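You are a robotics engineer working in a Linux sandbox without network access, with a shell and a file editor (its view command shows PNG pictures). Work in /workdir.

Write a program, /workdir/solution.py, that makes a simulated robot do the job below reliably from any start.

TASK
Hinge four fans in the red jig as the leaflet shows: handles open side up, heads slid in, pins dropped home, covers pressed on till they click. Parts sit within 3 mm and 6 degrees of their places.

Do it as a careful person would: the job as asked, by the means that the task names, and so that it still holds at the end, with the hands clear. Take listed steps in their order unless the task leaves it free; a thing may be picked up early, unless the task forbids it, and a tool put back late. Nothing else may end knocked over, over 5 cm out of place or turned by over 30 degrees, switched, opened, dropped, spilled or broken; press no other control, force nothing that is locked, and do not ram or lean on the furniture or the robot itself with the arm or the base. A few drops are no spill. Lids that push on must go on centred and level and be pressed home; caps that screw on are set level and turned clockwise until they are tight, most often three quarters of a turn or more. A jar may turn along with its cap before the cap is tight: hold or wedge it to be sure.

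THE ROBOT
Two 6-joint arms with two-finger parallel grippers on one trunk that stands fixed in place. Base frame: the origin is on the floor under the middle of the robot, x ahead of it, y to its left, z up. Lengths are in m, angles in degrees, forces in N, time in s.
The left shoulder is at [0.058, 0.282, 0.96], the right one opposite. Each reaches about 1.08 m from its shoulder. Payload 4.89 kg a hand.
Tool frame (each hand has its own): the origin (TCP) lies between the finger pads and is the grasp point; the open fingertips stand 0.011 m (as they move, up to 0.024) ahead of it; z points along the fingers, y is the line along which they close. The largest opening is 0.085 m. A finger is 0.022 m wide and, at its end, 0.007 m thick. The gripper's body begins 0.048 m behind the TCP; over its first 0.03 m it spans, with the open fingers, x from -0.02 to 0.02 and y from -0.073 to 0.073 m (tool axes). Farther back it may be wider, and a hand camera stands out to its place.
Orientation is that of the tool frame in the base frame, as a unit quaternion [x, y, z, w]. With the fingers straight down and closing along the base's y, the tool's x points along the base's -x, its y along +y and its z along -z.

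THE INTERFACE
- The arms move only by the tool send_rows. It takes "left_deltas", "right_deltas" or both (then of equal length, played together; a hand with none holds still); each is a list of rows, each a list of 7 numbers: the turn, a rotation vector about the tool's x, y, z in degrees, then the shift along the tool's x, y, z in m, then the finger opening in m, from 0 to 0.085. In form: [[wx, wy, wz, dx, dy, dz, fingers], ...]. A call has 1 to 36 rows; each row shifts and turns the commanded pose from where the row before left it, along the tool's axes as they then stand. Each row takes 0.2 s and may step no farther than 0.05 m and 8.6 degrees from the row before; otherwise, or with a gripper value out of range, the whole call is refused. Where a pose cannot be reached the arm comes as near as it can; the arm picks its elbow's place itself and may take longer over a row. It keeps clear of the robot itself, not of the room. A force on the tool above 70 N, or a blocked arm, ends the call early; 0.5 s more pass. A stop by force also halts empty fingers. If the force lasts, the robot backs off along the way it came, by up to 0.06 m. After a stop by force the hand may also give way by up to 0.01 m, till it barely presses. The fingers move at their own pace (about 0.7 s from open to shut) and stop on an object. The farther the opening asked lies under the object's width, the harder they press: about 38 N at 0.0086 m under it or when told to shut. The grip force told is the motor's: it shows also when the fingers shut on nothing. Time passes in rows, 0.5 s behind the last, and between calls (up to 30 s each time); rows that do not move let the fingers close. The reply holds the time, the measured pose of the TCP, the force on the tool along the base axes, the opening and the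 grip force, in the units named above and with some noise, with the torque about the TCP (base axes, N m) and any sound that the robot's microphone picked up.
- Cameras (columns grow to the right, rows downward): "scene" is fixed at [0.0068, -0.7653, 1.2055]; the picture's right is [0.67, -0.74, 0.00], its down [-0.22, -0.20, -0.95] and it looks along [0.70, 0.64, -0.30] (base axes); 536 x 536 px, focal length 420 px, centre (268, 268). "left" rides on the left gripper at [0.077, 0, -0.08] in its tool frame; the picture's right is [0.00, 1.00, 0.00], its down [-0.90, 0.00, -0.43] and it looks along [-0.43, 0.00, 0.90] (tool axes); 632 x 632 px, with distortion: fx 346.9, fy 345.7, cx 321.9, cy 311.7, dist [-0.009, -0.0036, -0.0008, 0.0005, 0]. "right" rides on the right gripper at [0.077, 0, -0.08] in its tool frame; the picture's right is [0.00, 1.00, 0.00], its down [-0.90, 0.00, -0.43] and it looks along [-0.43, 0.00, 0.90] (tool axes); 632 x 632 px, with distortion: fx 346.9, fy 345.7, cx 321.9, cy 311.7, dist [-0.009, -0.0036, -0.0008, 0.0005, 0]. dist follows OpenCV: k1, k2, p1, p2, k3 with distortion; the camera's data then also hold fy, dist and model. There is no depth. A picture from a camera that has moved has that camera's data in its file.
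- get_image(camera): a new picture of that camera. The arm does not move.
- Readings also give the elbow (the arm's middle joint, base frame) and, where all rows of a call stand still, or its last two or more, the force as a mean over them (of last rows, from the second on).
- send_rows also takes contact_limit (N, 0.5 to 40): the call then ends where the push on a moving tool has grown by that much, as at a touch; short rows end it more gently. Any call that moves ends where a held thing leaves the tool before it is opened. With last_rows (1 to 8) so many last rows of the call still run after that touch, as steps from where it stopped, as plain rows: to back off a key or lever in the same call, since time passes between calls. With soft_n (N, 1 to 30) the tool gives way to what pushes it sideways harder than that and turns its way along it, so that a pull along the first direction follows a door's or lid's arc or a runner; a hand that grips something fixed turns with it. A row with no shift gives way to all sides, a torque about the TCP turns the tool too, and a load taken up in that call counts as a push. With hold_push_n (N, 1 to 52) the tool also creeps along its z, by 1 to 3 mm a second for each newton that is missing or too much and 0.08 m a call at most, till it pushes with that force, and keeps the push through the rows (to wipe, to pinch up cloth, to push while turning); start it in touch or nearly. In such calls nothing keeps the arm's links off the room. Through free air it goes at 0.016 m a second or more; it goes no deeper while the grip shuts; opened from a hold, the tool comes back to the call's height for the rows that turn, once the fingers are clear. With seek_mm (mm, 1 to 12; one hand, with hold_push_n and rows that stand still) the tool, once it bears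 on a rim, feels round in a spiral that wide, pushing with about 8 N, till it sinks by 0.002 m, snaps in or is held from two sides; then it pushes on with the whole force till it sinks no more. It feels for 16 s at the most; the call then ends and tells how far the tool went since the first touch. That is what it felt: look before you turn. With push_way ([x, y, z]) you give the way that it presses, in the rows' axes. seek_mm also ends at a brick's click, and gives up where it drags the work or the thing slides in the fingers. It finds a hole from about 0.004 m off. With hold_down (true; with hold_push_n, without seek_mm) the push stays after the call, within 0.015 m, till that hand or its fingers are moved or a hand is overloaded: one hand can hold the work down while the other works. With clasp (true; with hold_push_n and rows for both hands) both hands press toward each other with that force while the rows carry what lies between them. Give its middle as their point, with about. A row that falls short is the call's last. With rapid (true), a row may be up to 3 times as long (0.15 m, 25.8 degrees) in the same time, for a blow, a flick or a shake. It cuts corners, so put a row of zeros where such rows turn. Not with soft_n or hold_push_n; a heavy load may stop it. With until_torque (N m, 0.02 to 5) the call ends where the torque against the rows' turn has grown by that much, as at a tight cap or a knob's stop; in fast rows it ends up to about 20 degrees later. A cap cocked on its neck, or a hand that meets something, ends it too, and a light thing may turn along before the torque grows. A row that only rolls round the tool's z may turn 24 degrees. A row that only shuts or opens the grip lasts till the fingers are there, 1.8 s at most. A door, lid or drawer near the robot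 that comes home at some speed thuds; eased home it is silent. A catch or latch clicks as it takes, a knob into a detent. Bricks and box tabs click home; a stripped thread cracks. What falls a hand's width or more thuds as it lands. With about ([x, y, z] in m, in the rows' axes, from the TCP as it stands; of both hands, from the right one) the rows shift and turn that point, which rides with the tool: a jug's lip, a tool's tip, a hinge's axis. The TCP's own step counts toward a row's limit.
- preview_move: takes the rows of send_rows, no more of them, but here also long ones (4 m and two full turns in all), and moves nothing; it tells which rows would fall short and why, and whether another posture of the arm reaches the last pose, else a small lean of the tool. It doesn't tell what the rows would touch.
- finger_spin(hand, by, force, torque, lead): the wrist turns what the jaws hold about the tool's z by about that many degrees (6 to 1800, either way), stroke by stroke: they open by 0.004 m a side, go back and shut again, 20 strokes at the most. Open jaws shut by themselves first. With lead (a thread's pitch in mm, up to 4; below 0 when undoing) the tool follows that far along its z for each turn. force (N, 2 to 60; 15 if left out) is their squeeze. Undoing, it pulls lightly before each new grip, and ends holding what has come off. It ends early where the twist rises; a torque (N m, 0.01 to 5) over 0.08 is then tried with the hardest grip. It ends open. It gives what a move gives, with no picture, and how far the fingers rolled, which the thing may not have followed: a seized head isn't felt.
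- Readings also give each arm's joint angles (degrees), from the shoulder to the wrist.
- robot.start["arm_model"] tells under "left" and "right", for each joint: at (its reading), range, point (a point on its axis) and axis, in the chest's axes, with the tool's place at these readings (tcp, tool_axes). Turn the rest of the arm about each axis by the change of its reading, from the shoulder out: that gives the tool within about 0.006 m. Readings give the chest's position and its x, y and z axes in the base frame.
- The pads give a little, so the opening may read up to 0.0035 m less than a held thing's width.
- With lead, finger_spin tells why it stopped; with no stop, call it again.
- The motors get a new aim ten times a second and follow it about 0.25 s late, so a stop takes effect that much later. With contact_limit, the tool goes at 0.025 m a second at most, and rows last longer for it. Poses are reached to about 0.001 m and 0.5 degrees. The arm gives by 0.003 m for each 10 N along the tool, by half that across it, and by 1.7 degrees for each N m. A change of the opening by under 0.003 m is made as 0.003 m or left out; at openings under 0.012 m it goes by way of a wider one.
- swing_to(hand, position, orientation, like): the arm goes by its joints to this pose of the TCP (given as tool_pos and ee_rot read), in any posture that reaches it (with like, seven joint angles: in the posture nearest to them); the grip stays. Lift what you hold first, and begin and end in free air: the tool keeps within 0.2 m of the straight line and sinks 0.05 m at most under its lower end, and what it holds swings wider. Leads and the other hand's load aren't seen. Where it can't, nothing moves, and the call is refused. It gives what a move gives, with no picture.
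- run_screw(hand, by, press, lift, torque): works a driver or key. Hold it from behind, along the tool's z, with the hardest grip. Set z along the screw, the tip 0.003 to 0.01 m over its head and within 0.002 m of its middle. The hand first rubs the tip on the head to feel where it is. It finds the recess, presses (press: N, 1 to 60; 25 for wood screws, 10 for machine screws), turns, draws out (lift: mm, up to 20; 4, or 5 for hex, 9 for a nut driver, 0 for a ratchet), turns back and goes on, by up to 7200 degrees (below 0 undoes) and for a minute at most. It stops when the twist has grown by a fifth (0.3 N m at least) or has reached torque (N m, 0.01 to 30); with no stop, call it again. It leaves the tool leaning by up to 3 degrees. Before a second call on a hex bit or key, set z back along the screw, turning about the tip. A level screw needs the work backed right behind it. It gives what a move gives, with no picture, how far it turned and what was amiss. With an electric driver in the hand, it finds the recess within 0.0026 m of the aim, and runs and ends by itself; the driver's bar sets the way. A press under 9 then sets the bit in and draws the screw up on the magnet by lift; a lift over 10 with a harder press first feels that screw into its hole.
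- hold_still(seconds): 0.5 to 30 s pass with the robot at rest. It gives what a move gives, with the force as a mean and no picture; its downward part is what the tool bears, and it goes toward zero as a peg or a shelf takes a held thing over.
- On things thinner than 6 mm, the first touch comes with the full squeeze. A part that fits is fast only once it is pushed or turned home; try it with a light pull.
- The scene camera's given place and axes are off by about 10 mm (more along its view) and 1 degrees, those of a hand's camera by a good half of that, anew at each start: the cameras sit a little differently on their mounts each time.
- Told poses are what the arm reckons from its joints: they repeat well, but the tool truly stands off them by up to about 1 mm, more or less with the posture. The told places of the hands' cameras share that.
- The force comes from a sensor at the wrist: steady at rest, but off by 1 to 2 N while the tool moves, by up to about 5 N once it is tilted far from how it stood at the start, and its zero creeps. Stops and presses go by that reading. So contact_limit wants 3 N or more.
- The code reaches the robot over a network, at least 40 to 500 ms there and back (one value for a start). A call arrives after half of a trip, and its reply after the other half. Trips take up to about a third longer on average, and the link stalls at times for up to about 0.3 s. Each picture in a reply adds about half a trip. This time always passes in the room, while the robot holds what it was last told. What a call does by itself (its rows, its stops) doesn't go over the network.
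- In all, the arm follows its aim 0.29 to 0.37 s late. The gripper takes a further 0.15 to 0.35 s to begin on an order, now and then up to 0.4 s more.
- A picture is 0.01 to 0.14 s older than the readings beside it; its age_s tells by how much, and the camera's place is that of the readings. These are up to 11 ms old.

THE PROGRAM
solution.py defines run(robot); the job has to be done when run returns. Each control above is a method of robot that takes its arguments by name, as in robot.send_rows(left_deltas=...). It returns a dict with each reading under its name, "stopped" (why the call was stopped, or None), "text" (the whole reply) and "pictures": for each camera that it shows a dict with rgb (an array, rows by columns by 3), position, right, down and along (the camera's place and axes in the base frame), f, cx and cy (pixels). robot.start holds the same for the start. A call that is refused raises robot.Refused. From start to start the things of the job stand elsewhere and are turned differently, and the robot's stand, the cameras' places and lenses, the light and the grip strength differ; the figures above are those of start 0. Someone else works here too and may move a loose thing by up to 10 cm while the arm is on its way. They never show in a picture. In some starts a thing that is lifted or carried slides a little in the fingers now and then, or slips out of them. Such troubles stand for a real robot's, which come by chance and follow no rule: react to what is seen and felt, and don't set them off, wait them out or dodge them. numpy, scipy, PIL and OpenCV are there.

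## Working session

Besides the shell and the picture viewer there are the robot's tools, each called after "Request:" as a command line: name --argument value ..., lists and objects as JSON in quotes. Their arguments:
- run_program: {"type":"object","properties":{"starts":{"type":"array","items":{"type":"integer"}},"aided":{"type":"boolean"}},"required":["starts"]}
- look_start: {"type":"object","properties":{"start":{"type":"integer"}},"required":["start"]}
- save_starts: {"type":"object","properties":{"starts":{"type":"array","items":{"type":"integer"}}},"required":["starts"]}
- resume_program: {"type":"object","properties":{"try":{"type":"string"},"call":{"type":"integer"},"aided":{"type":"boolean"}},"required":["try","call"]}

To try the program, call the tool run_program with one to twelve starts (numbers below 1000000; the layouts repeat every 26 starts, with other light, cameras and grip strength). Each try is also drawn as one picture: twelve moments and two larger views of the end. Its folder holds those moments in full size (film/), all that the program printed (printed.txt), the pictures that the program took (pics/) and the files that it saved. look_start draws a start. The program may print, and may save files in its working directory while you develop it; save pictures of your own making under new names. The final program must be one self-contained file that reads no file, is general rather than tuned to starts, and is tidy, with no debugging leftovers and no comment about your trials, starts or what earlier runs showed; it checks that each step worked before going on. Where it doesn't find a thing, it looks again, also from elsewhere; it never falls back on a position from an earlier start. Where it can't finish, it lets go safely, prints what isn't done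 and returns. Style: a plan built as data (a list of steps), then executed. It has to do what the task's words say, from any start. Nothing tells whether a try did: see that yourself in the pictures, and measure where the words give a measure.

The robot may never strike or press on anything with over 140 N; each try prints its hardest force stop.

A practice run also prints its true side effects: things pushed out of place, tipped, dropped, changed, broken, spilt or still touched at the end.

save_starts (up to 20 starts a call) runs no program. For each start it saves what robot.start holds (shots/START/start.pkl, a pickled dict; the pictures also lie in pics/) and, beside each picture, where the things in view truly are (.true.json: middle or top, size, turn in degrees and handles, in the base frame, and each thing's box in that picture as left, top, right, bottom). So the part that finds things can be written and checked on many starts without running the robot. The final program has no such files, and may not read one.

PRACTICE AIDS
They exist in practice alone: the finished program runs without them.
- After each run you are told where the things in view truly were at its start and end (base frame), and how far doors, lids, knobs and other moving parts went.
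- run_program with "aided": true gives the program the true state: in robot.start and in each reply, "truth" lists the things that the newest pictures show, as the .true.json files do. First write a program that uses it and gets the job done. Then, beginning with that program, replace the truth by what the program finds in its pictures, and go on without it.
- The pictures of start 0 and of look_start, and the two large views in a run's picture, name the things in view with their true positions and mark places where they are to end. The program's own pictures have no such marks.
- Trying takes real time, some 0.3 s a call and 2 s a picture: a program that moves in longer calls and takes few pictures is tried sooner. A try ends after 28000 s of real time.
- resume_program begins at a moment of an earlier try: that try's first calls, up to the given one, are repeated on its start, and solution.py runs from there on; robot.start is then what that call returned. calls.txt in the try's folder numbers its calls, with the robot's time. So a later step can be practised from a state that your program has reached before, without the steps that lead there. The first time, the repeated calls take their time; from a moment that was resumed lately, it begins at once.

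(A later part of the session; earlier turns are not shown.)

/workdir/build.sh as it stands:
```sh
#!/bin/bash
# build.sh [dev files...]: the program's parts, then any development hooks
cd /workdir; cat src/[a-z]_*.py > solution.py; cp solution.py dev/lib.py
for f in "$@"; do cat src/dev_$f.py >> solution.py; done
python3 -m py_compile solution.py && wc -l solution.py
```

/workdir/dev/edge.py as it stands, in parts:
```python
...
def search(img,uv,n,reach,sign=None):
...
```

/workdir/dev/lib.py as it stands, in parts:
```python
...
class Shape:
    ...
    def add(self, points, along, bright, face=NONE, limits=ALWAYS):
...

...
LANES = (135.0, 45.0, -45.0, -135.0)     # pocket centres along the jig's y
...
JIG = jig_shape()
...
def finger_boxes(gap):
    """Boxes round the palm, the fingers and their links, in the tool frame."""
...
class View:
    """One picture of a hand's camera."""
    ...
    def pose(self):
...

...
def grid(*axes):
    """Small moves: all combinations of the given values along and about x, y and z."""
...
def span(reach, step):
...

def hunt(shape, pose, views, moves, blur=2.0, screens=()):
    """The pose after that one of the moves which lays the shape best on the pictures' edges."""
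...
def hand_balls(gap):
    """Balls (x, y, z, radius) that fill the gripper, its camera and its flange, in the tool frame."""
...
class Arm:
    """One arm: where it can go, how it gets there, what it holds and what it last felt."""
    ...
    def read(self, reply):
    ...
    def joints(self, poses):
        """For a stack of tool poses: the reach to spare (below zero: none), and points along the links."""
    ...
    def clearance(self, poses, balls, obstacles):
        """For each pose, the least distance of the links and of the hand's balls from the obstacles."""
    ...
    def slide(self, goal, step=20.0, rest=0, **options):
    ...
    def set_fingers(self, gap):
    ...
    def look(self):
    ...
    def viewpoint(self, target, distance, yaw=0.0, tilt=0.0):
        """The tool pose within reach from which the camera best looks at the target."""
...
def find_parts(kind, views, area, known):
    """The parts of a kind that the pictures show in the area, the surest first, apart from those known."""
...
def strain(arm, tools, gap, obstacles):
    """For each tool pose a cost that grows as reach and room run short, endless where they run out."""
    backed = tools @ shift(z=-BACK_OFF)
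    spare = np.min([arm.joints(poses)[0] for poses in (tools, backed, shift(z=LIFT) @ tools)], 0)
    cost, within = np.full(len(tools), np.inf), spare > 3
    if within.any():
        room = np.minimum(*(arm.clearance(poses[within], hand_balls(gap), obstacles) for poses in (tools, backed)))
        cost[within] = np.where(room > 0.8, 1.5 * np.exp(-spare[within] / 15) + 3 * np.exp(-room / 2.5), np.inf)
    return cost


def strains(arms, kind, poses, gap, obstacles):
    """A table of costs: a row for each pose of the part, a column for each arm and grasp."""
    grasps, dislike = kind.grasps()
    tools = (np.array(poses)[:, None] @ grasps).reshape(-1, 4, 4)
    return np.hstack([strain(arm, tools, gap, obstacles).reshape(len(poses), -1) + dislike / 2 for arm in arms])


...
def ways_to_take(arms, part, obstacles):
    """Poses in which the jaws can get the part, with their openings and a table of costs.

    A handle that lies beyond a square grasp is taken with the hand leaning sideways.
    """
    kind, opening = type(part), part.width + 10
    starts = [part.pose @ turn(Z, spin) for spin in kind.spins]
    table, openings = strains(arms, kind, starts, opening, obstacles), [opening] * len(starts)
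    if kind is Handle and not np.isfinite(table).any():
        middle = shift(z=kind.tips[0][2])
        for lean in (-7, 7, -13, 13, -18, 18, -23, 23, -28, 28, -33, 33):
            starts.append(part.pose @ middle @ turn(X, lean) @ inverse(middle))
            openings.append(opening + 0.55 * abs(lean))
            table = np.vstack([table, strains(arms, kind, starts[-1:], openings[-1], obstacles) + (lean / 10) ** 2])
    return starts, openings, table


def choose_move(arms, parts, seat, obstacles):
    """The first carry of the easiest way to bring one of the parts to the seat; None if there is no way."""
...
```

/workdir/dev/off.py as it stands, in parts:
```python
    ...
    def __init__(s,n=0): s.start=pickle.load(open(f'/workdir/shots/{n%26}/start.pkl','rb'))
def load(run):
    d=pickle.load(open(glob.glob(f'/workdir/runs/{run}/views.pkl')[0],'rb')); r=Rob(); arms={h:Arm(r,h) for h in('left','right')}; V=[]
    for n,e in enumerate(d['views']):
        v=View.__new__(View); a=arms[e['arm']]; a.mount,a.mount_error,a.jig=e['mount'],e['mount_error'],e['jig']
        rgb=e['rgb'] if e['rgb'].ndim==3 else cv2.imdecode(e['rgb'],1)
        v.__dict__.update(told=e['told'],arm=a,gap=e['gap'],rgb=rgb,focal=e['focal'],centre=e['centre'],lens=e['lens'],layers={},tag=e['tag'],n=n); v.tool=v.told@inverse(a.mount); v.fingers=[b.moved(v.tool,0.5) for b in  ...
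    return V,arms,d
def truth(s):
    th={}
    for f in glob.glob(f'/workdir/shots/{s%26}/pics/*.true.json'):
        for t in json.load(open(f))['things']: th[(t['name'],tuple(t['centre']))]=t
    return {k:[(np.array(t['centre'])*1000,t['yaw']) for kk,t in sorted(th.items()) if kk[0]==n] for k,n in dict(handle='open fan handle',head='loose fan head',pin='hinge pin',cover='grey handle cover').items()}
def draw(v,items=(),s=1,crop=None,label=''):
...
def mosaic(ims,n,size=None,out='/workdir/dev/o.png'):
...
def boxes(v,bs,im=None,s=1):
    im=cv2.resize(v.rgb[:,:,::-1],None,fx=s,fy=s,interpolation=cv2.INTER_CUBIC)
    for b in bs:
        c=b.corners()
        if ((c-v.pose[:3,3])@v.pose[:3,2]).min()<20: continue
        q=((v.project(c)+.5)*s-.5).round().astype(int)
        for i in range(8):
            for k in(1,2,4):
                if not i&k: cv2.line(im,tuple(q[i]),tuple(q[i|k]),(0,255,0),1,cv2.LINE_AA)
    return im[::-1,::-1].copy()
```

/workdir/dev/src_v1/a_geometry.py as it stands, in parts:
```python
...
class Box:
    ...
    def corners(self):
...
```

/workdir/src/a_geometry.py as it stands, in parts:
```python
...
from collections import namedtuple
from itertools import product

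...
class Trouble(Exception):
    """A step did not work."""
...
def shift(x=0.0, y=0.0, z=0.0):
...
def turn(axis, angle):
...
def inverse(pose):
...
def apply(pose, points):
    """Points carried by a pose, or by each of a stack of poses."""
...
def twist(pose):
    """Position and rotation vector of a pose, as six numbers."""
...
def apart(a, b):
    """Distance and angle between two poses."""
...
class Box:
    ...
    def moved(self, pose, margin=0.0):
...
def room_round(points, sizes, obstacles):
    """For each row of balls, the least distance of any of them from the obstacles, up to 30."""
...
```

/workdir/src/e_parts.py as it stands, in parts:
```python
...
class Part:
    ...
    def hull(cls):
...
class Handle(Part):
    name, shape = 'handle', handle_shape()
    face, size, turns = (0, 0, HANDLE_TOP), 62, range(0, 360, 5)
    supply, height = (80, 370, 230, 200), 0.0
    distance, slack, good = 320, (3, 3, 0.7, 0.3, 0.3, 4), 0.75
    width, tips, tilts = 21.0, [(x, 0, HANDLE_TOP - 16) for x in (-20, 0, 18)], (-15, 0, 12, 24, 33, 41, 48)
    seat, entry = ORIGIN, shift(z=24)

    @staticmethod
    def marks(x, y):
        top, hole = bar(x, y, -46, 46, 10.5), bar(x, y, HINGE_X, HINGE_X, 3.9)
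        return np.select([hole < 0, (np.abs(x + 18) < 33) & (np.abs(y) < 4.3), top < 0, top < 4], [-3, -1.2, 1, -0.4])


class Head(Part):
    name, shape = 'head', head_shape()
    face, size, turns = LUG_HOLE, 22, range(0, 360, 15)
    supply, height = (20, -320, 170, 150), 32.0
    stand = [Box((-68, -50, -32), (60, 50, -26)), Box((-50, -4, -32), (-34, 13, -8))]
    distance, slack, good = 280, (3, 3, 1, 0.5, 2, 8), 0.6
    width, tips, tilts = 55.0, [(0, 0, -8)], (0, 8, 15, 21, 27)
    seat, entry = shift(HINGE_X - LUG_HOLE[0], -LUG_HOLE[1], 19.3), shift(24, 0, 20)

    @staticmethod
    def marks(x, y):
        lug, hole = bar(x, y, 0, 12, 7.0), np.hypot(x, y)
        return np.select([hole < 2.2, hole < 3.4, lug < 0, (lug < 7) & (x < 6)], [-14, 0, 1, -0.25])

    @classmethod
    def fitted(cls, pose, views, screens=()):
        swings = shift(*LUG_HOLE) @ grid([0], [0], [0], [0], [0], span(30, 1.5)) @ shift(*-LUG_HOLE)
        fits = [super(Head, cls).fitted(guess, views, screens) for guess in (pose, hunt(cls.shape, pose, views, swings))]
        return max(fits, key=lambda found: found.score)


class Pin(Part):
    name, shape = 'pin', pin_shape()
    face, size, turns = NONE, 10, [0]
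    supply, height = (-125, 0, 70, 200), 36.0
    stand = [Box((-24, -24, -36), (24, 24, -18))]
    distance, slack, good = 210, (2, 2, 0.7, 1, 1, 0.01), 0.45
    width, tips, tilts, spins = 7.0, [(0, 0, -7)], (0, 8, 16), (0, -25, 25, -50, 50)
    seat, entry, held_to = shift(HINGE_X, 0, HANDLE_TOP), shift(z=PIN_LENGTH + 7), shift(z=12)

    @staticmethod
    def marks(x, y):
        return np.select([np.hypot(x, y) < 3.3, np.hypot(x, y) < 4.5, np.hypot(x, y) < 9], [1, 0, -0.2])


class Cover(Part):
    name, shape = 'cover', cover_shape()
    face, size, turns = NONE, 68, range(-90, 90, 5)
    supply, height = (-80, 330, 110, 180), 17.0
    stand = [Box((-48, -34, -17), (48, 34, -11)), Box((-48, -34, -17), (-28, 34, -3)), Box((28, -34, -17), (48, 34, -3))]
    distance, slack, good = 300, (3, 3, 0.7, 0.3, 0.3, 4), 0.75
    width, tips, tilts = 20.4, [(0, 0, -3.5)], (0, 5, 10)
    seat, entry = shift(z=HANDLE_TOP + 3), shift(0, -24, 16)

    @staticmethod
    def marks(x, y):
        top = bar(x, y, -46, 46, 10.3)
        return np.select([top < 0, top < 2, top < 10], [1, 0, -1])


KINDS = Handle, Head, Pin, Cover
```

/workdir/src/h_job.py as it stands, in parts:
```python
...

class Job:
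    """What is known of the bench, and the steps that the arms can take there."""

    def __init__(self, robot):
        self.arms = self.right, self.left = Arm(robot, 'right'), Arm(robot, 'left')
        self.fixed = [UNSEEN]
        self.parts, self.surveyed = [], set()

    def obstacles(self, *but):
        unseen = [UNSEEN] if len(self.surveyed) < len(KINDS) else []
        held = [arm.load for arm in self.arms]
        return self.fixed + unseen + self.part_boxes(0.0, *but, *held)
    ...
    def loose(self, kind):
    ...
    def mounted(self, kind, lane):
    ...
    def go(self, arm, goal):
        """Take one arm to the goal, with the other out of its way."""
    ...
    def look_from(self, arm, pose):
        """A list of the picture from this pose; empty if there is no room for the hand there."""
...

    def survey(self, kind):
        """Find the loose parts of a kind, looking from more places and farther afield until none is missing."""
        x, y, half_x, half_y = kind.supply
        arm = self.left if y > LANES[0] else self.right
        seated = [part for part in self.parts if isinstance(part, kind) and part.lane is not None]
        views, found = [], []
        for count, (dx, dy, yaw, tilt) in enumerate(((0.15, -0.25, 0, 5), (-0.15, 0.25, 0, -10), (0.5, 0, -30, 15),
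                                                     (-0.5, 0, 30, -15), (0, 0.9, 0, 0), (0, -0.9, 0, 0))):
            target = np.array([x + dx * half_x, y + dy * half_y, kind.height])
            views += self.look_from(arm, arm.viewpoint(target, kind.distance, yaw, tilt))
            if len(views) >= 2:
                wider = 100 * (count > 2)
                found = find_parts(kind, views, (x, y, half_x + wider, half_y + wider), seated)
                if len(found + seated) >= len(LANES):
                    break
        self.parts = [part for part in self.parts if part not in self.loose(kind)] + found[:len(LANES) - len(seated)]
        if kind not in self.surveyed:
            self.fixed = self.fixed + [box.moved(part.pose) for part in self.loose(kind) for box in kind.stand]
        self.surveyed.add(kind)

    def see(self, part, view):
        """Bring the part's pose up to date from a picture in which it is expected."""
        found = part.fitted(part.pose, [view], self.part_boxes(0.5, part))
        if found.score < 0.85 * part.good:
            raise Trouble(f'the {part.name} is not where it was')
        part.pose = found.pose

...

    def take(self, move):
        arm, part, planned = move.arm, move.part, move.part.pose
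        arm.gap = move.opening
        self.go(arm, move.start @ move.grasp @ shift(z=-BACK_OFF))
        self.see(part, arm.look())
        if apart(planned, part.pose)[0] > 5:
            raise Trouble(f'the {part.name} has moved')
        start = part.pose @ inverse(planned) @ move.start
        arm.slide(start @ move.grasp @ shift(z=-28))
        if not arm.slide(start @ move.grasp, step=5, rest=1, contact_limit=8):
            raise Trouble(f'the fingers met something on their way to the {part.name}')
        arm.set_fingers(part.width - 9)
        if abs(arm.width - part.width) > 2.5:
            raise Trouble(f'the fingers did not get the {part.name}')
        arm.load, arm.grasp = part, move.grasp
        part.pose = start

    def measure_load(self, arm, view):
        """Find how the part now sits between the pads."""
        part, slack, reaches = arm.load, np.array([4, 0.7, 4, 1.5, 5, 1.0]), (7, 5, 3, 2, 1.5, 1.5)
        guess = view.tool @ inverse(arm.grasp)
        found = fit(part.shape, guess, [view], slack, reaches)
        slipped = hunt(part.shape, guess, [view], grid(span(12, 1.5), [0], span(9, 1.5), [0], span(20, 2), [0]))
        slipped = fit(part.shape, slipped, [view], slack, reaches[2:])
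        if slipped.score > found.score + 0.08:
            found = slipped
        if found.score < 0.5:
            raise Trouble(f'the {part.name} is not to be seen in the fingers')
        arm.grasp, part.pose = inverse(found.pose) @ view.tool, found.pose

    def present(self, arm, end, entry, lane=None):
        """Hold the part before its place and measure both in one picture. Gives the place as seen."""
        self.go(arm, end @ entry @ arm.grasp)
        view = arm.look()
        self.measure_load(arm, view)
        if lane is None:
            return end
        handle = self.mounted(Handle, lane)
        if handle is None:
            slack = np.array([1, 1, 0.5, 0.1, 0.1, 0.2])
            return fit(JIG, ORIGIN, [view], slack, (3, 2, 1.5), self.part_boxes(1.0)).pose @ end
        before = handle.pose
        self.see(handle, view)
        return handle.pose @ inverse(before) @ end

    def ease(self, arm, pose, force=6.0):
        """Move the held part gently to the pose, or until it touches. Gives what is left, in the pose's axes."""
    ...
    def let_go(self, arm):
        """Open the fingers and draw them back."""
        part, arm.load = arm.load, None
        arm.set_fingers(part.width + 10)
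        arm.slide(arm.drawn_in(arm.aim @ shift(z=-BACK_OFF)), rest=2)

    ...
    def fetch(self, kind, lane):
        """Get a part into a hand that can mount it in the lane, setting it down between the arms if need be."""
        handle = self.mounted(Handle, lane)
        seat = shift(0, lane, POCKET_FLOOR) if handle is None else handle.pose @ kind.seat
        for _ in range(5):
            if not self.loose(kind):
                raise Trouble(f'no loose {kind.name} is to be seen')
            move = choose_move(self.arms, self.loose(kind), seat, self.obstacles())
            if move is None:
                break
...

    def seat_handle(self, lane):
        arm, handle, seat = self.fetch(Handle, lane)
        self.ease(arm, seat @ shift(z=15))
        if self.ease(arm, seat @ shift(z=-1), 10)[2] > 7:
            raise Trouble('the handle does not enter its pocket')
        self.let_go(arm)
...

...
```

```bash
cd /workdir; cat > src/g_moves.py <<'E'
# ---------------------------------------------------------------------------- choosing a carry

BACK_OFF, LIFT = 45.0, 35.0     # the straight way onto a part, and up with it
STAGE_COST = 6.0                # of setting a part down on the way to take it anew
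BENCH_EDGE = -175.0

Take = namedtuple('Take', 'cost arm part start opening grasp')


def strain(arm, tools, gap, obstacles):
    """For each tool pose a cost that grows as reach and room run short, endless where they run out."""
    backed = tools @ shift(z=-BACK_OFF)
    spare = np.min([arm.joints(poses)[0] for poses in (tools, backed, shift(z=LIFT) @ tools)], 0)
    room = np.zeros(len(tools))
    if (spare > 0).any():
        room[spare > 0] = np.minimum(*(arm.clearance(poses[spare > 0], hand_balls(gap), obstacles)
                                       for poses in (tools, backed)))
    spare, room = np.maximum(spare, 0), np.maximum(room, 0)
    cost = 1.5 * np.exp(-spare / 15) + 10 * np.exp(-spare / 2) + 3 * np.exp(-room / 2.5) + 10 * np.exp(-room / 0.6)
    return np.where(room > 0, cost, np.inf)


def strains(arms, grasps, poses, gap, obstacles):
    """A table of costs: a row for each pose of the part, a column for each arm and grasp."""
    tools = (np.array(poses)[:, None] @ grasps).reshape(-1, 4, 4)
    return np.hstack([strain(arm, tools, gap, obstacles).reshape(len(poses), -1) for arm in arms])


def ways_to_take(arms, part, obstacles):
    """Poses in which the jaws can get the part, with their openings and a table of costs.

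    A handle that lies beyond a square grasp is taken with the hand leaning sideways.
    """
    grasps, dislike = part.grasps()
    starts = [part.pose @ turn(Z, spin) for spin in part.spins]
    openings = [part.opening] * len(starts)
    table = strains(arms, grasps, starts, part.opening, obstacles)
    if isinstance(part, Handle) and table.min() > 3:
        middle = shift(z=part.tips[0][2])
        for lean in (-7, 7, -13, 13, -18, 18, -23, 23, -28, 28, -33, 33):
            starts.append(part.pose @ middle @ turn(X, lean) @ inverse(middle))
            openings.append(part.opening + 0.55 * abs(lean))
            table = np.vstack([table, strains(arms, grasps, starts[-1:], openings[-1], obstacles) + (lean / 10) ** 2])
    return starts, openings, table + np.tile(dislike, len(arms))


class Ways:
    """The ways of a kind of part to one seat: straight there, or by a free spot where it is taken anew."""

    def __init__(self, arms, kind, seat, obstacles):
        self.arms, self.kind, self.obstacles = arms, kind, obstacles
        self.seats = [seat @ turn(Z, spin) for spin in kind.spins]

    def to_seats(self, arms, grasps):
        kind = self.kind
        offsets = kind.held_to, shift(kind.entry[0, 3]) @ kind.held_to
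        tables = [strains(arms, grasps, np.array(self.seats) @ offset, kind.opening, self.obstacles) for offset in offsets]
        return np.max(tables, 0) + np.abs(kind.spins)[:, None] / 25

    @cached_property
    def spots(self):
        """Poses on the bench between the arms in which the part stands clear of everything."""
        if self.kind is not Handle:
            return []
        poses = shift(10, 260, 0) @ grid(span(135, 27), span(216, 27), [0], [0], [0], range(0, 360, 30))
        points = apply(poses, self.kind.hull())
        room = room_round(points, 0.0, [box for box in self.obstacles if box.corners[:, 2].max() > 1])
        return poses[(room > 14) & (points[..., 0].min(1) > BENCH_EDGE + 30)]

    @cached_property
    def onward(self):
        """The table of costs at the spots, and for each spot the cost of all that follows."""
        grasps, dislike = self.kind.grasps()
        table = strains(self.arms, grasps, self.spots, self.kind.opening, self.obstacles)
        anew = table + np.tile(dislike, len(self.arms)) + STAGE_COST
        rest = (anew + self.to_seats(self.arms, grasps).min(0)).min(1, keepdims=True)
        return table, np.minimum(rest, (anew + (table + rest).min(0)).min(1, keepdims=True))

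    def best_take(self, parts):
        """Which of the parts to take next, and how."""
        grasps = self.kind.grasps()[0]
        ways = [ways_to_take(self.arms, part, self.obstacles) for part in parts]
        after = self.to_seats(self.arms, grasps).min(0)
        if min((table + after).min() for _, _, table in ways) > STAGE_COST + 2 and len(self.spots):
            after = np.minimum(after, np.add(*self.onward).min(0))
        takes = []
        for part, (starts, openings, table) in zip(parts, ways):
            row, column = np.unravel_index((table + after).argmin(), table.shape)
            takes.append(Take(table[row, column] + after[column], self.arms[column // len(grasps)], part,
                              starts[row], openings[row], grasps[column % len(grasps)]))
        take = min(takes, key=lambda take: take.cost)
        if np.isinf(take.cost):
            raise Trouble(f'no {self.kind.name} can be brought to the lane')
        return take

    def best_end(self, arm):
        """Where to bring the part as the arm now holds it, and whether that is the seat."""
        ends, costs = self.seats, self.to_seats([arm], [arm.grasp])[:, 0]
        if costs.min() > STAGE_COST and len(self.spots):
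            there = strains([arm], [arm.grasp], self.spots, self.kind.opening, self.obstacles) + self.onward[1]
            ends, costs = ends + list(self.spots), np.r_[costs, there[:, 0]]
        if np.isinf(costs.min()):
            raise Trouble(f'the {self.kind.name} cannot be set down as it is held')
        return ends[costs.argmin()], costs.argmin() < len(self.seats)


E
python3 - <<'E'
s=open('/workdir/src/a_geometry.py').read()
s=s.replace("from itertools import product","from functools import cached_property\nfrom itertools import product")
open('/workdir/src/a_geometry.py','w').write(s)
s=open('/workdir/src/e_parts.py').read()
s=s.replace("width, tips, tilts = 21.0, ","width, opening = 21.0, 31.0\n    tips, tilts = ").replace("width, tips, tilts = 55.0, ","width, opening = 55.0, 67.0\n    tips, tilts = ").replace("width, tips, tilts, spins = 7.0, ","width, opening = 7.0, 17.0\n    tips, tilts, spins = ").replace("width, tips, tilts = 20.4, ","width, opening = 20.4, 31.0\n    tips, tilts = ")
open('/workdir/src/e_parts.py','w').write(s)
s=open('/workdir/src/h_job.py').read()
a=s.index("    def take(self, move):"); b=s.index("    def present(")
s=s[:a]+'''    def take(self, take):
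        """Grip the part, lift it and see how it sits in the fingers."""
        arm, part, planned = take.arm, take.part, take.part.pose
        arm.gap = take.opening
        self.go(arm, take.start @ take.grasp @ shift(z=-BACK_OFF))
        self.see(part, arm.look())
        if apart(planned, part.pose)[0] > 5:
            raise Trouble(f'the {part.name} has moved')
        tool = part.pose @ inverse(planned) @ take.start @ take.grasp
        arm.slide(tool @ shift(z=-28))
        if not arm.slide(tool, step=5, rest=1, contact_limit=8):
            raise Trouble(f'the fingers met something on their way to the {part.name}')
        arm.set_fingers(part.width - 9)
        if not part.width - 2.5 < arm.width < part.width + 2.5 + take.opening - part.opening:
            raise Trouble(f'the fingers did not get the {part.name}')
        arm.load, arm.grasp = part, take.grasp
        lean = twist(inverse(planned) @ take.start)[3] * isinstance(part, Handle)
        arm.slide(shift(z=LIFT) @ arm.aim, step=12, rest=2)
        self.measure_load(arm, arm.look(), lean)

    def measure_load(self, arm, view, lean=0.0):
        """Find how the part now sits between the pads; taken with a lean, it need not have come square."""
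        part, slack, reaches = arm.load, np.array([4, 0.7, 4, 1.5, 5, 1.0]), (7, 5, 3, 2, 1.5, 1.5)
        guess = view.tool @ inverse(arm.grasp)
        fits = [fit(part.shape, guess, [view], slack, reaches)]
        moves = grid(span(12, 1.5), [0], span(9, 1.5), [0], span(20, 2), [0])
        if abs(lean) > 1:
            middle = shift(z=part.tips[0][2])
            moves = middle @ grid(span(4, 2), span(4, 1), span(6, 2), np.linspace(0, -lean, 12), span(4, 4), [0]) @ inverse(middle)
            slack[[1, 3]] = 2, 5
        fits.append(fit(part.shape, hunt(part.shape, guess, [view], moves), [view], slack, reaches[1:]))
        found = fits[int(fits[1].score > fits[0].score + 0.05)]
        if found.score < 0.5:
            raise Trouble(f'the {part.name} is not to be seen in the fingers')
        arm.grasp, part.pose = inverse(found.pose) @ view.tool, found.pose

'''+s[b:]
a=s.index("            move = choose_move("); b=s.index("    def seat_handle")
s=s[:a]+'''            ways = Ways(self.arms, kind, seat, self.obstacles())
            take = ways.best_take(self.loose(kind))
            self.take(take)
            arm, part = take.arm, take.part
            end, seated = ways.best_end(arm)
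            if seated:
                return arm, part, self.present(arm, end, kind.entry, lane)
            self.present(arm, end, shift(z=14))
            self.ease(arm, shift(z=-1.5) @ end)
            self.let_go(arm)
            part.pose = end
        raise Trouble(f'no {kind.name} gets to the lane')

'''+s[b:]
s=s.replace("arm.set_fingers(part.width + 10)","arm.set_fingers(arm.width + part.opening - part.width)")
open('/workdir/src/h_job.py','w').write(s)
E
cat > src/dev_common.py <<'E'


import pickle, builtins, time, traceback, functools
np.set_printoptions(precision=2, suppress=True, linewidth=200)
_log = open('out.txt', 'w'); _calls = [0]; _views = []; _fits = []
def say(*a): builtins.print(f'[{_calls[0]}]', *a, file=_log, flush=True)
_look = Arm.look
def _logged(self):
    v = _look(self); _calls[0] += 1; v.n = len(_views); v.meta = dict(told=v.told, arm=self.name, gap=self.width, focal=v.focal, centre=v.centre, lens=v.lens, mount=self.mount, mount_error=self.mount_error, call=_calls[0], origin=self.origin)
    _views.append(v.meta); return v
Arm.look = _logged
_read = Arm.read
def _read2(self, reply):
    _read(self, reply)
    if reply is not self.robot.start: _calls[0] += 1
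    h = [l for l in reply['text'].splitlines() if l.startswith('heard')]
    if reply['stopped'] or h: say('   ', self.name, 'STOP' if reply['stopped'] else '', (reply['stopped'] or '').replace('the force on the tool changed by as much as was asked; the commanded pose now lies on the row\'s line, as far along as the tool got','touch'), *h, 'at', self.pose[:3,3], 'F', self.force, 'w', round(self.width,1))
Arm.read = _read2
_fit = fit
def _name(shape): return next((k.name for k in KINDS if k.shape is shape), 'jig')
def fit(shape, pose, views, *a, **k):
    f = _fit(shape, pose, views, *a, **k)
    if len(views) == 1 and hasattr(views[0], 'n'): _fits.append((views[0].n, _name(shape), f.pose, f.score))
    return f
def _wrap(cls, name, show):
    old = getattr(cls, name)
    @functools.wraps(old)
    def new(*a, **k):
        pre = show(a, None, None)
        r = old(*a, **k)
        show(a, r, pre if pre is not None else True)
        return r
    setattr(cls, name, new)
def _s_see(a, r, pre):
    if pre is None: return a[1].pose
    say(f'  see {a[1].name} v{a[2].n}', twist(a[1].pose), 'd', twist(inverse(pre) @ a[1].pose), 'sc', round(max(f[3] for f in _fits if f[0] == a[2].n and f[1] == a[1].name), 2))
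def _s_load(a, r, pre):
    if pre is None: return a[1].grasp
    say(f'  load {a[1].load.name} v{a[2].n} d', twist(pre @ inverse(a[1].grasp)), 'sc', [round(float(f[3]), 2) for f in _fits[-2:]], 'w', round(a[1].width, 1))
def _s_take(a, r, pre):
    t = a[1]
    if pre is None: say(f' take {t.part.name} {t.arm.name} cost {t.cost:.1f} at', twist(t.part.pose)[[0,1,2,5]], 'rel', twist(inverse(t.part.pose) @ t.start)[3:], 'grasp', t.grasp[:3,3], round(-np.degrees(np.arcsin(t.grasp[2,0]))), 'flip' * int(t.grasp[1,1] < 0))
def _s_ease(a, r, pre):
    if pre is not None: say('  ease left', r, 'F', a[1].force)
def _s_press(a, r, pre):
    if pre is not None: say('  press', a[2], 'N: height over seat', np.round(r - a[1][2], 2))
def _s_end(a, r, pre):
    if pre is not None and not r[1]: say('  stage at', twist(r[0])[[0,1,2,5]])
def _s_survey(a, r, pre):
    if pre is not None: say('survey', a[1].name, [tuple(np.round(twist(p.pose)[[0,1,2,5]]).astype(int).tolist()) for p in a[0].loose(a[1])])
for _c, _n, _f in ((Job,'see',_s_see),(Job,'measure_load',_s_load),(Job,'take',_s_take),(Job,'ease',_s_ease),(Job,'press',_s_press),(Ways,'best_end',_s_end),(Job,'survey',_s_survey)): _wrap(_c, _n, _f)
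def _step(f):
    @functools.wraps(f)
    def g(job, *a):
        say('STEP', f.__name__, *[getattr(x, 'name', x) for x in a]); _jobs[:] = [job]
        try: return getattr(Job, f.__name__)(job, *a)
        except Trouble as e: say('TROUBLE', e); raise
    return g
_jobs = []
PLAN = [(_step(s[0]),) + tuple(s[1:]) for s in PLAN]
_run = run
def run(robot):
    try: _run(robot)
    except Exception: say(traceback.format_exc()); raise
    finally:
        for a in _jobs[0].arms: say(a.name, 'jig', twist(inverse(a.origin)), 'mount', twist(a.mount_error))
        pickle.dump(dict(views=_views, fits=_fits), open('views.pkl', 'wb'))
E
python3 - <<'E'
s=open('/workdir/dev/off.py').read()
a=s.index("def load(run):"); b=s.index("def truth")
s=s[:a]+'''class Cam: pass
def load(run):
    run=glob.glob(f'/workdir/runs/{run}')[0]; d=pickle.load(open(f'{run}/views.pkl','rb')); V=[]
    files=[f for f in sorted(glob.glob(f'{run}/pics/*.png'),key=lambda f:int(f.split('/')[-1].split('_')[0])) if '/000_' not in f]
    files=files[-len(d['views']):] if len(files)>=len(d['views']) else files
    for n,(e,f) in enumerate(zip(d['views'],files)):
        v=View.__new__(View); a=Cam(); a.name,a.mount,a.mount_error=e['arm'],e['mount'],e['mount_error']
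        v.__dict__.update(told=e['told'],arm=a,gap=e['gap'],rgb=cv2.imread(f)[:,:,::-1].copy(),focal=e['focal'],centre=e['centre'],lens=e['lens'],layers={},tag=f"c{e['call']}",n=n,file=f,origin=e['origin']); v.tool=v.told@inverse(a.mount); v.fingers=[b.moved(v.tool,0.5) for b in finger_boxes(v.gap)]
        v.fits=[(k,p,s) for i,k,p,s in d['fits'] if i==n]; V.append(v)
    return V
SH={k.name:k.shape for k in KINDS}; SH['jig']=JIG
def best(v): return [(SH[k],max([f for f in v.fits if f[0]==k],key=lambda f:f[2])[1]) for k in dict.fromkeys(f[0] for f in v.fits)]
'''+s[b:]
open('/workdir/dev/off.py','w').write(s.replace('b.corners()','b.corners'))
E
cat > dev/show.py <<'E'
from off import *
# show.py run ncols size [-p] [-cCROP] views...
V=load(sys.argv[1]); plain='-p' in sys.argv; crop=next((int(a[2:]) for a in sys.argv if a.startswith('-c')),None)
ns=[int(a) for a in sys.argv[4:] if not a.startswith(('-p','-c'))]
mosaic([draw(V[n],[] if plain else best(V[n]),s=3 if crop else 2,crop=crop) for n in ns],int(sys.argv[2]),int(sys.argv[3]))
E
rm src/dev_{pin,cover,press,setup,phys,survey}.py; ./build.sh common
```

```text
1313 solution.py
```

Request:
run_program --starts '[2]'

```text
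start 2: the program ran to its end; ended at 266 s after 120 calls; force stops 0; side effects: none; picture: runs/015_start2/film.png
truly, at the start (base frame, m): open fan handle middle [0.834, 0.192, 0.779], turned 82.0 degrees; loose fan head middle [0.797, -0.489, 0.792], turned 4.0 degrees; hinge pin middle [0.71, -0.187, 0.78], turned -91.0 degrees; open fan handle middle [0.907, 0.085, 0.779], turned 22.0 degrees; loose fan head middle [0.922, -0.48, 0.792], turned 4.0 degrees; hinge pin middle [0.709, -0.227, 0.78], turned -91.0 degrees; open fan handle middle [0.817, 0.009, 0.779], turned -179.0 degrees; loose fan head middle [0.804, -0.579, 0.792], turned 4.0 degrees; hinge pin middle [0.708, -0.267, 0.78], turned -91.0 degrees; open fan handle middle [1.037, 0.175, 0.779], turned -83.0 degrees; loose fan head middle [0.929, -0.569, 0.792], turned 4.0 degrees; hinge pin middle [0.707, -0.307, 0.78], turned -91.0 degrees; grey handle cover middle [0.746, 0.056, 0.774], turned 5.0 degrees; grey handle cover middle [0.741, 0.106, 0.774], turned 5.0 degrees; grey handle cover middle [0.737, 0.157, 0.774], turned 5.0 degrees; grey handle cover middle [0.732, 0.208, 0.774], turned 4.0 degrees
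truly, at the end (base frame, m): open fan handle middle [0.809, -0.175, 0.794], turned 0.0 degrees; loose fan head middle [0.797, -0.489, 0.792], turned 4.0 degrees; hinge pin middle [0.71, -0.187, 0.78], turned -91.0 degrees; open fan handle middle [0.809, -0.265, 0.794], turned 0.0 degrees; loose fan head middle [0.922, -0.48, 0.792], turned 4.0 degrees; open fan handle middle [0.809, -0.355, 0.794], turned -1.0 degrees; loose fan head middle [0.804, -0.579, 0.792], turned 4.0 degrees; open fan handle middle [0.687, -0.067, 0.779], turned 88.0 degrees; loose fan head middle [0.929, -0.569, 0.792], turned 4.0 degrees; grey handle cover middle [0.746, 0.056, 0.774], turned 5.0 degrees; grey handle cover middle [0.741, 0.106, 0.774], turned 5.0 degrees; grey handle cover middle [0.737, 0.157, 0.774], turned 5.0 degrees; grey handle cover middle [0.732, 0.208, 0.774], turned 4.0 degrees; pin block middle [0.708, -0.247, 0.769], turned -91.0 degrees; cover rest middle [0.739, 0.136, 0.767], turned -85.0 degrees; hinge leaflet middle [1.084, -0.185, 0.893], turned -90.0 degrees
truly, parts that move: kitchen scale tare button slides from 0 (shut) to 2 (open) mm: -0 at the start, -0 to -0 on the way, -0 at the end; spray bottle trigger turns from 0 (shut) to 20 (open) degrees: -0 at the start, -0 to -0 on the way, -0 at the end
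not done: seat_handle 135.0 the handle is not to be seen in the fingers
```

```bash
cd /workdir; cat runs/015_start2/out.txt | cut -c1-200
```

```text
[0] STEP park
[2] STEP find_jig
[4] STEP measure_jig right
[19] STEP survey pin
[23] survey pin [(-99, 33, 36, 0), (-100, -7, 36, 0), (-102, -87, 36, 0), (-101, -47, 36, 0)]
[23] STEP survey head
[27] survey head [(6, -358, 32, 4), (131, -348, 32, 4), (124, -259, 32, 4), (0, -268, 32, 4)]
[27] STEP measure_jig left
[43] STEP survey cover
[47] survey cover [(-67, 327, 17, 5), (-72, 377, 17, 5), (-63, 276, 17, 5), (-76, 428, 17, 4)]
[47] STEP survey handle
[51] survey handle [(25, 412, 0, 82), (8, 229, 0, -179), (98, 305, 0, 22), (228, 395, 0, -83)]
[51] STEP seat_handle -135.0
[51]  take handle right cost 0.6 at [   8.03  228.5    -0.47 -179.26] rel [ 0. -0. -0.] grasp [ 0.    0.   47.58] 0 
[55]   see handle v25 [   7.17  228.69    0.17   -0.04    0.01 -179.27] d [ 0.85 -0.2   0.64  0.01 -0.08 -0.01] sc 1.0
[60]   load handle v26 d [ 0.98 -0.11  1.03 -0.33 -0.18 -0.25] sc [1.0, 1.0] w 21.3
[63]   load handle v27 d [ 0.21 -0.09 -0.12 -0.14 -0.04  0.06] sc [1.0, 1.0] w 21.3
[64]   ease left [0.29 0.05 0.32] F [ 0.3  0.  -0.8]
[65]     right STOP stopped in row 6 (right hand): touch at [  -1.29 -134.57   65.81] F [-1.2  0.7  1.2] w 20.7
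[65]   ease left [0.35 0.18 5.22] F [-1.2  0.7  1.2]
[68]   see handle v28 [  -0.57 -134.63   14.78    0.02    0.06   -0.46] d [-0.38  0.02 -0.15  0.    0.06 -0.5 ] sc 1.0
[68] STEP seat_handle -45.0
[68]  take handle right cost 1.7 at [ 98.12 305.32  -0.27  21.96] rel [ 0. -0.  0.] grasp [-9.88  0.   45.48] 24 
[70]   see handle v29 [ 97.29 305.62   0.44   0.03   0.05  22.  ] d [-0.66  0.59  0.71 -0.01  0.06  0.04] sc 1.0
[75]   load handle v30 d [-0.42 -0.03  0.42  0.04  0.3  -0.31] sc [0.98, 0.98] w 21.3
[77]   load handle v31 d [-0.05 -0.05  0.06 -0.09 -0.07  0.03] sc [0.99, 0.99] w 21.3
[78]   ease left [0.25 0.15 0.05] F [ 0.8 -0.6 -0.4]
[79]     right STOP stopped in row 6 (right hand): touch at [ -9.91 -44.57  64.04] F [-0.6 -0.3 -1. ] w 20.7
[79]   ease left [0.31 0.29 5.05] F [-0.6 -0.3 -1. ]
[82]   see handle v32 [ -0.24 -44.65  15.3    0.     0.07   0.32] d [-0.07  0.17  0.18 -0.    0.04  0.31] sc 0.93
[82] STEP seat_handle 45.0
[82]  take handle left cost 1.7 at [ 25.16 411.74  -0.04  81.85] rel [ 0.  0. -0.] grasp [-9.88  0.   45.48] 24 
[85]   see handle v33 [ 25.08 412.11  -0.36   0.02   0.04  81.87] d [ 0.35  0.13 -0.32  0.02  0.03  0.03] sc 0.99
[90]   load handle v34 d [ 1.2   0.2   0.22  0.58 -0.22  0.01] sc [1.0, 1.0] w 21.3
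[93]   load handle v35 d [-0.04  0.02  0.04 -0.08  0.01  0.02] sc [1.0, 1.0] w 21.3
[94]   ease left [ 0.22  0.31 -0.23] F [ 1.4  0.1 -0.7]
[95]   ease left [0.39 0.03 0.7 ] F [ 1.8 -0.4  0.7]
[98]   see handle v36 [ 0.09 44.95 14.7   0.01  0.03  0.19] d [ 0.13 -0.15 -0.06 -0.    0.01  0.15] sc 0.92
[98] STEP seat_handle 135.0
[98]  take handle left cost 15.8 at [228.28 394.79  -0.07 -82.77] rel [28.  0.  0.] grasp [18.    0.   47.58] 0 
[101]   see handle v37 [228.08 394.8   -0.58   0.05   0.02 -82.56] d [-0.03 -0.2  -0.52 -0.    0.06  0.21] sc 0.99
[106]   load handle v38 d [-1.04  0.08 -0.25  0.39  0.65  0.1 ] sc [0.99, 0.99] w 21.3
[106]   stage at [-125.  152.    0.   90.]
[108]   load handle v39 d [ 2.08 -0.02 -2.35 -0.07 -4.21 -0.09] sc [1.0, 1.0] w 20.7
[109]   ease left [ 0.42 -0.28  0.96] F [ 0.6 -0.7  1.8]
[111]  take handle right cost 0.5 at [-125.  152.    0.   90.] rel [0. 0. 0.] grasp [ 0.    0.   47.58] 0 
[115]   see handle v40 [-124.64  151.99    0.33    0.04   -0.02   90.03] d [-0.01 -0.36  0.33  0.01 -0.04  0.03] sc 0.99
[119]     right STOP stopped in row 5 (right hand): the held thing left the tool; the commanded pose is now the measured one at [-124.29  151.78   82.38] F [ 0.3  0.  -0.6] w 12.3
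[120] TROUBLE the handle is not to be seen in the fingers
[120] right jig [ 809.97 -220.58  759.29   -0.13   -0.14   -0.01] mount [-4.28 -3.27 13.33 -0.05  0.31 -0.46]
[120] left jig [ 809.89 -220.6   759.46   -0.08   -0.16    0.05] mount [ 6.6  -0.83  3.98 -0.27 -0.32  0.23]
```

```bash
cd /workdir; python3 - <<'E'
s=open('/workdir/src/h_job.py').read()
a=s.index("    def survey(self, kind):"); b=s.index("    def see(")
s=s[:a]+'''    def search(self, kind, area, known, wanted):
        """Parts in the area besides those known, looked for from more places and farther afield while some lack."""
        x, y, half_x, half_y = area
        arm = self.left if y > LANES[0] + 60 else self.right
        views, found = [], []
        for count, (dx, dy, yaw, tilt) in enumerate(SEARCH_VIEWS):
            target = np.array([x + dx * half_x, y + dy * half_y, kind.height])
            views += self.look_from(arm, arm.viewpoint(target, kind.distance, yaw, tilt))
            if len(views) >= 2:
                wider = 100 * (count > 2)
                found = find_parts(kind, views, (x, y, half_x + wider, half_y + wider), known)
                if len(found) >= wanted:
                    break
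        return found[:wanted]

    def survey(self, kind):
        """Find the parts of a kind where they are laid out."""
        found = self.search(kind, kind.supply, [], len(LANES))
        self.parts += found
        self.fixed = self.fixed + [box.moved(part.pose) for part in found for box in kind.stand]
        self.surveyed.add(kind)

    def find_again(self, part):
        """Look for a part round the place where it was last known."""
        self.parts.remove(part)
        known = [other for other in self.parts if type(other) is type(part)]
        self.parts += self.search(type(part), (*part.pose[:2, 3], 110, 110), known, 1)

    def recover(self):
        """After a step that failed: free the hands, and find the part that it was about."""
        for arm in self.arms:
            if arm.load is not None and arm.width > arm.load.width - 2.5:
                raise Trouble('still holding')
            if arm.load is not None:
                arm.load.pose, arm.load = arm.pose @ inverse(arm.grasp), None
        part, self.part = self.part, None
        if part is not None:
            self.find_again(part)

'''+s[b:]
s=s.replace("        self.parts, self.surveyed = [], set()\n","        self.parts, self.surveyed, self.part = [], set(), None\n")
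s=s.replace("        arm.gap = take.opening\n","        arm.gap, self.part = take.opening, part\n")
s=s.replace("\n\n\nclass Job:","\nSEARCH_VIEWS = (0.15, -0.25, 0, 5), (-0.15, 0.25, 0, -10), (0.5, 0, -30, 15), (-0.5, 0, 30, -15), (0, 0.9, 0, 0), (0, -0.9, 0, 0)\n\n\nclass Job:")
s=s.replace("""        handle = self.mounted(Handle, lane)
        seat = shift(0, lane""","""        self.part = None
        if not all(self.mounted(earlier, lane) for earlier in KINDS[:KINDS.index(kind)]):
            raise Trouble('the lane is not ready')
        handle = self.mounted(Handle, lane)
        seat = shift(0, lane""")
s=s.replace("""        arm.slide(shift(z=LIFT) @ arm.aim, step=12, rest=2)
""","""        if not arm.slide(shift(z=LIFT) @ arm.aim, step=12, rest=2):
            raise Trouble(f'the {part.name} did not come up with the hand')
""")
s=s.replace("""        if self.ease(arm, seat @ shift(z=-1), 10)[2] > 7:
""","""        if self.ease(arm, seat @ shift(z=-1), 10)[2] > 2 and self.ease(arm, seat @ shift(z=-1), 10)[2] > 7:
""")
open('/workdir/src/h_job.py','w').write(s)
s=open('/workdir/src/i_run.py').read()
a=s.index("def run(robot)")
s=s[:a]+'''def run(robot):
    job = Job(robot)
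    for step, *arguments in PLAN:
        for _ in range(3):
            try:
                step(job, *arguments)
                break
            except Trouble as trouble:
                reason = trouble
                try:
                    job.recover()
                except Trouble:
                    print('gave up:', step.__name__, *arguments, reason)
                    return
        else:
            print('not done:', step.__name__, *arguments, reason)
'''
open('/workdir/src/i_run.py','w').write(s)
s=open('/workdir/src/dev_common.py').read()
s=s.replace("def _s_survey(a, r, pre):\n    if pre is not None: say('survey', a[1].name, [tuple(np.round(twist(p.pose)[[0,1,2,5]]).astype(int).tolist()) for p in a[0].loose(a[1])])","def _s_survey(a, r, pre):\n    if pre is not None: say('search', a[1].name, np.round(a[2]), [tuple(np.round(twist(p.pose)[[0,1,2,5]]).astype(int).tolist()) for p in r])").replace("(Job,'survey',_s_survey)","(Job,'search',_s_survey)")
open('/workdir/src/dev_common.py','w').write(s)
E
./build.sh common
```

```text
1345 solution.py
```

Request:
run_program --starts '[2,1]'

```text
start 2: the program ran to its end; ended at 289 s after 132 calls; force stops 0; side effects: hinge head1 is still touched; picture: runs/016_start2/film.png
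truly, at the start (base frame, m): open fan handle middle [0.834, 0.192, 0.779], turned 82.0 degrees; loose fan head middle [0.797, -0.489, 0.792], turned 4.0 degrees; hinge pin middle [0.71, -0.187, 0.78], turned -91.0 degrees; open fan handle middle [0.907, 0.085, 0.779], turned 22.0 degrees; loose fan head middle [0.922, -0.48, 0.792], turned 4.0 degrees; hinge pin middle [0.709, -0.227, 0.78], turned -91.0 degrees; open fan handle middle [0.817, 0.009, 0.779], turned -179.0 degrees; loose fan head middle [0.804, -0.579, 0.792], turned 4.0 degrees; hinge pin middle [0.708, -0.267, 0.78], turned -91.0 degrees; open fan handle middle [1.037, 0.175, 0.779], turned -83.0 degrees; loose fan head middle [0.929, -0.569, 0.792], turned 4.0 degrees; hinge pin middle [0.707, -0.307, 0.78], turned -91.0 degrees; grey handle cover middle [0.746, 0.056, 0.774], turned 5.0 degrees; grey handle cover middle [0.741, 0.106, 0.774], turned 5.0 degrees; grey handle cover middle [0.737, 0.157, 0.774], turned 5.0 degrees; grey handle cover middle [0.732, 0.208, 0.774], turned 4.0 degrees
truly, at the end (base frame, m): open fan handle middle [0.809, -0.175, 0.794], turned 0.0 degrees; loose fan head middle [0.797, -0.49, 0.797], turned 4.0 degrees; open fan handle middle [0.809, -0.265, 0.794], turned 0.0 degrees; loose fan head middle [0.922, -0.48, 0.792], turned 4.0 degrees; open fan handle middle [0.809, -0.355, 0.794], turned 0.0 degrees; loose fan head middle [0.804, -0.579, 0.792], turned 4.0 degrees; open fan handle middle [0.809, -0.086, 0.794], turned 0.0 degrees; loose fan head middle [0.929, -0.569, 0.792], turned 4.0 degrees; grey handle cover middle [0.746, 0.056, 0.774], turned 5.0 degrees; grey handle cover middle [0.741, 0.106, 0.774], turned 5.0 degrees; grey handle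 cover middle [0.737, 0.157, 0.774], turned 5.0 degrees; grey handle cover middle [0.732, 0.208, 0.774], turned 4.0 degrees; head rest middle [0.864, -0.529, 0.772], turned -86.0 degrees; batch card middle [0.87, -0.72, 0.76], turned -86.0 degrees; kitchen scale tare button middle [1.064, -0.555, 0.779], slid to -0.0 (shut 0.0, open 0.002); pin block middle [0.708, -0.247, 0.769], turned -91.0 degrees
truly, parts that move: kitchen scale tare button slides from 0 (shut) to 2 (open) mm: -0 at the start, -0 to -0 on the way, -0 at the end; spray bottle trigger turns from 0 (shut) to 20 (open) degrees: -0 at the start, -0 to -0 on the way, -0 at the end
gave up: slide_head -135.0 the head is not to be seen in the fingers

start 1: the program ran to its end; ended at 855 s after 366 calls; force stops 0; side effects: none; picture: runs/016_start1/film.png
truly, at the start (base frame, m): open fan handle middle [0.911, 0.05, 0.779], turned 0.0 degrees; loose fan head middle [0.819, -0.448, 0.792], turned 12.0 degrees; hinge pin middle [0.689, -0.178, 0.78], turned -100.0 degrees; open fan handle middle [0.877, 0.112, 0.779], turned 29.0 degrees; loose fan head middle [0.941, -0.422, 0.792], turned 12.0 degrees; hinge pin middle [0.682, -0.217, 0.78], turned -100.0 degrees; open fan handle middle [1.063, 0.175, 0.779], turned -111.0 degrees; loose fan head middle [0.838, -0.536, 0.792], turned 12.0 degrees; hinge pin middle [0.675, -0.257, 0.78], turned -100.0 degrees; open fan handle middle [0.926, 0.266, 0.779], turned -121.0 degrees; loose fan head middle [0.96, -0.51, 0.792], turned 12.0 degrees; hinge pin middle [0.668, -0.296, 0.78], turned -100.0 degrees; grey handle cover middle [0.733, 0.069, 0.774], turned 1.0 degrees; grey handle cover middle [0.732, 0.12, 0.774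], turned 1.0 degrees; grey handle cover middle [0.731, 0.171, 0.774], turned 1.0 degrees; grey handle cover middle [0.731, 0.222, 0.774], turned 0.0 degrees
truly, at the end (base frame, m): open fan handle middle [0.809, -0.215, 0.794], turned 0.0 degrees; loose fan head middle [0.886, -0.309, 0.794], turned 0.0 degrees; open fan handle middle [0.809, -0.305, 0.794], turned 0.0 degrees; loose fan head middle [0.886, -0.13, 0.794], turned 0.0 degrees; open fan handle middle [0.809, -0.035, 0.794], turned 0.0 degrees; loose fan head middle [0.886, -0.22, 0.794], turned 0.0 degrees; open fan handle middle [0.809, -0.125, 0.794], turned 0.0 degrees; loose fan head middle [0.886, -0.04, 0.794], turned 0.0 degrees; hinge pin middle [0.855, -0.036, 0.797], turned -109.0 degrees; grey handle cover middle [0.809, -0.305, 0.814], turned 0.0 degrees; grey handle cover middle [0.769, -0.27, 0.776], turned -10.0 degrees; grey handle cover middle [0.809, -0.215, 0.814], turned 0.0 degrees; grey handle cover middle [0.809, -0.125, 0.814], turned 0.0 degrees; spray bottle middle [0.82, 0.45, 0.895], turned -90.0 degrees
truly, parts that move: kitchen scale tare button slides from 0 (shut) to 2 (open) mm: -0 at the start, -0 to -0 on the way, -0 at the end; spray bottle trigger turns from 0 (shut) to 20 (open) degrees: -0 at the start, -0 to -0 on the way, -0 at the end
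not done: press_cover 135.0 no loose cover is to be seen
```

```bash
cd /workdir; sed -n '/seat_handle 135/,$p' runs/016_start2/out.txt | cut -c1-170
```

```text
[97] STEP seat_handle 135.0
[97]  take handle left cost 15.9 at [229.12 394.49  -0.14 -82.85] rel [28. -0.  0.] grasp [18.    0.   47.58] 0 
[99]   see handle v37 [228.57 394.39  -0.38   0.06  -0.05 -82.59] d [ 0.03 -0.56 -0.24  0.01  0.03  0.26] sc 1.0
[104]   load handle v38 d [-0.61 -0.14 -1.72  0.13  0.58  0.11] sc [0.99, 0.99] w 20.7
[104]   stage at [-125.  152.    0.   90.]
[107]   load handle v39 d [ 0.05 -0.09 -0.03 -0.03 -0.07  0.  ] sc [0.96, 0.96] w 20.7
[108]   ease left [ 0.26 -0.15  1.62] F [-0.3 -0.1  3.3]
[110]  take handle right cost 0.5 at [-125.  152.    0.   90.] rel [0. 0. 0.] grasp [ 0.    0.   47.58] 0 
[113]   see handle v40 [-124.99  151.39    0.37    0.03   -0.02   89.84] d [-0.61 -0.01  0.37  0.01 -0.04 -0.16] sc 0.96
[118]   load handle v41 d [ 1.28 -0.01  1.18  0.37 -0.14 -0.13] sc [1.0, 1.0] w 21.3
[120]   load handle v42 d [ 0.04  0.12 -0.01  0.1   0.01  0.04] sc [1.0, 1.0] w 21.3
[121]   ease left [-0.3  -0.3  -0.48] F [ 0.3  0.1 -0.9]
[122]   ease left [-0.25 -0.36  0.72] F [0.4 0.3 0.6]
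[125]   see handle v43 [ -0.27 134.89  15.5    0.03   0.06  -0.13] d [-0.12 -0.19 -0.19  0.    0.06 -0.13] sc 0.92
[125] STEP slide_head -135.0
[125]  take head right cost 0.4 at [  -0.54 -268.21   32.31    3.72] rel [-0.  0. -0.] grasp [ 0.    0.   12.12] 0 
[127]   see head v44 [  -0.75 -267.97   31.94   -0.11    0.38    4.06] d [-0.2   0.26 -0.36 -0.04  0.61  0.34] sc 0.92
[132] TROUBLE the head is not to be seen in the fingers
[132] right jig [ 810.01 -220.71  759.19   -0.13   -0.17    0.01] mount [-4.34 -3.27 13.32 -0.06  0.31 -0.47]
[132] left jig [ 810.04 -220.57  759.57   -0.1    -0.14    0.15] mount [ 6.38 -0.73  3.84 -0.27 -0.28  0.15]
```

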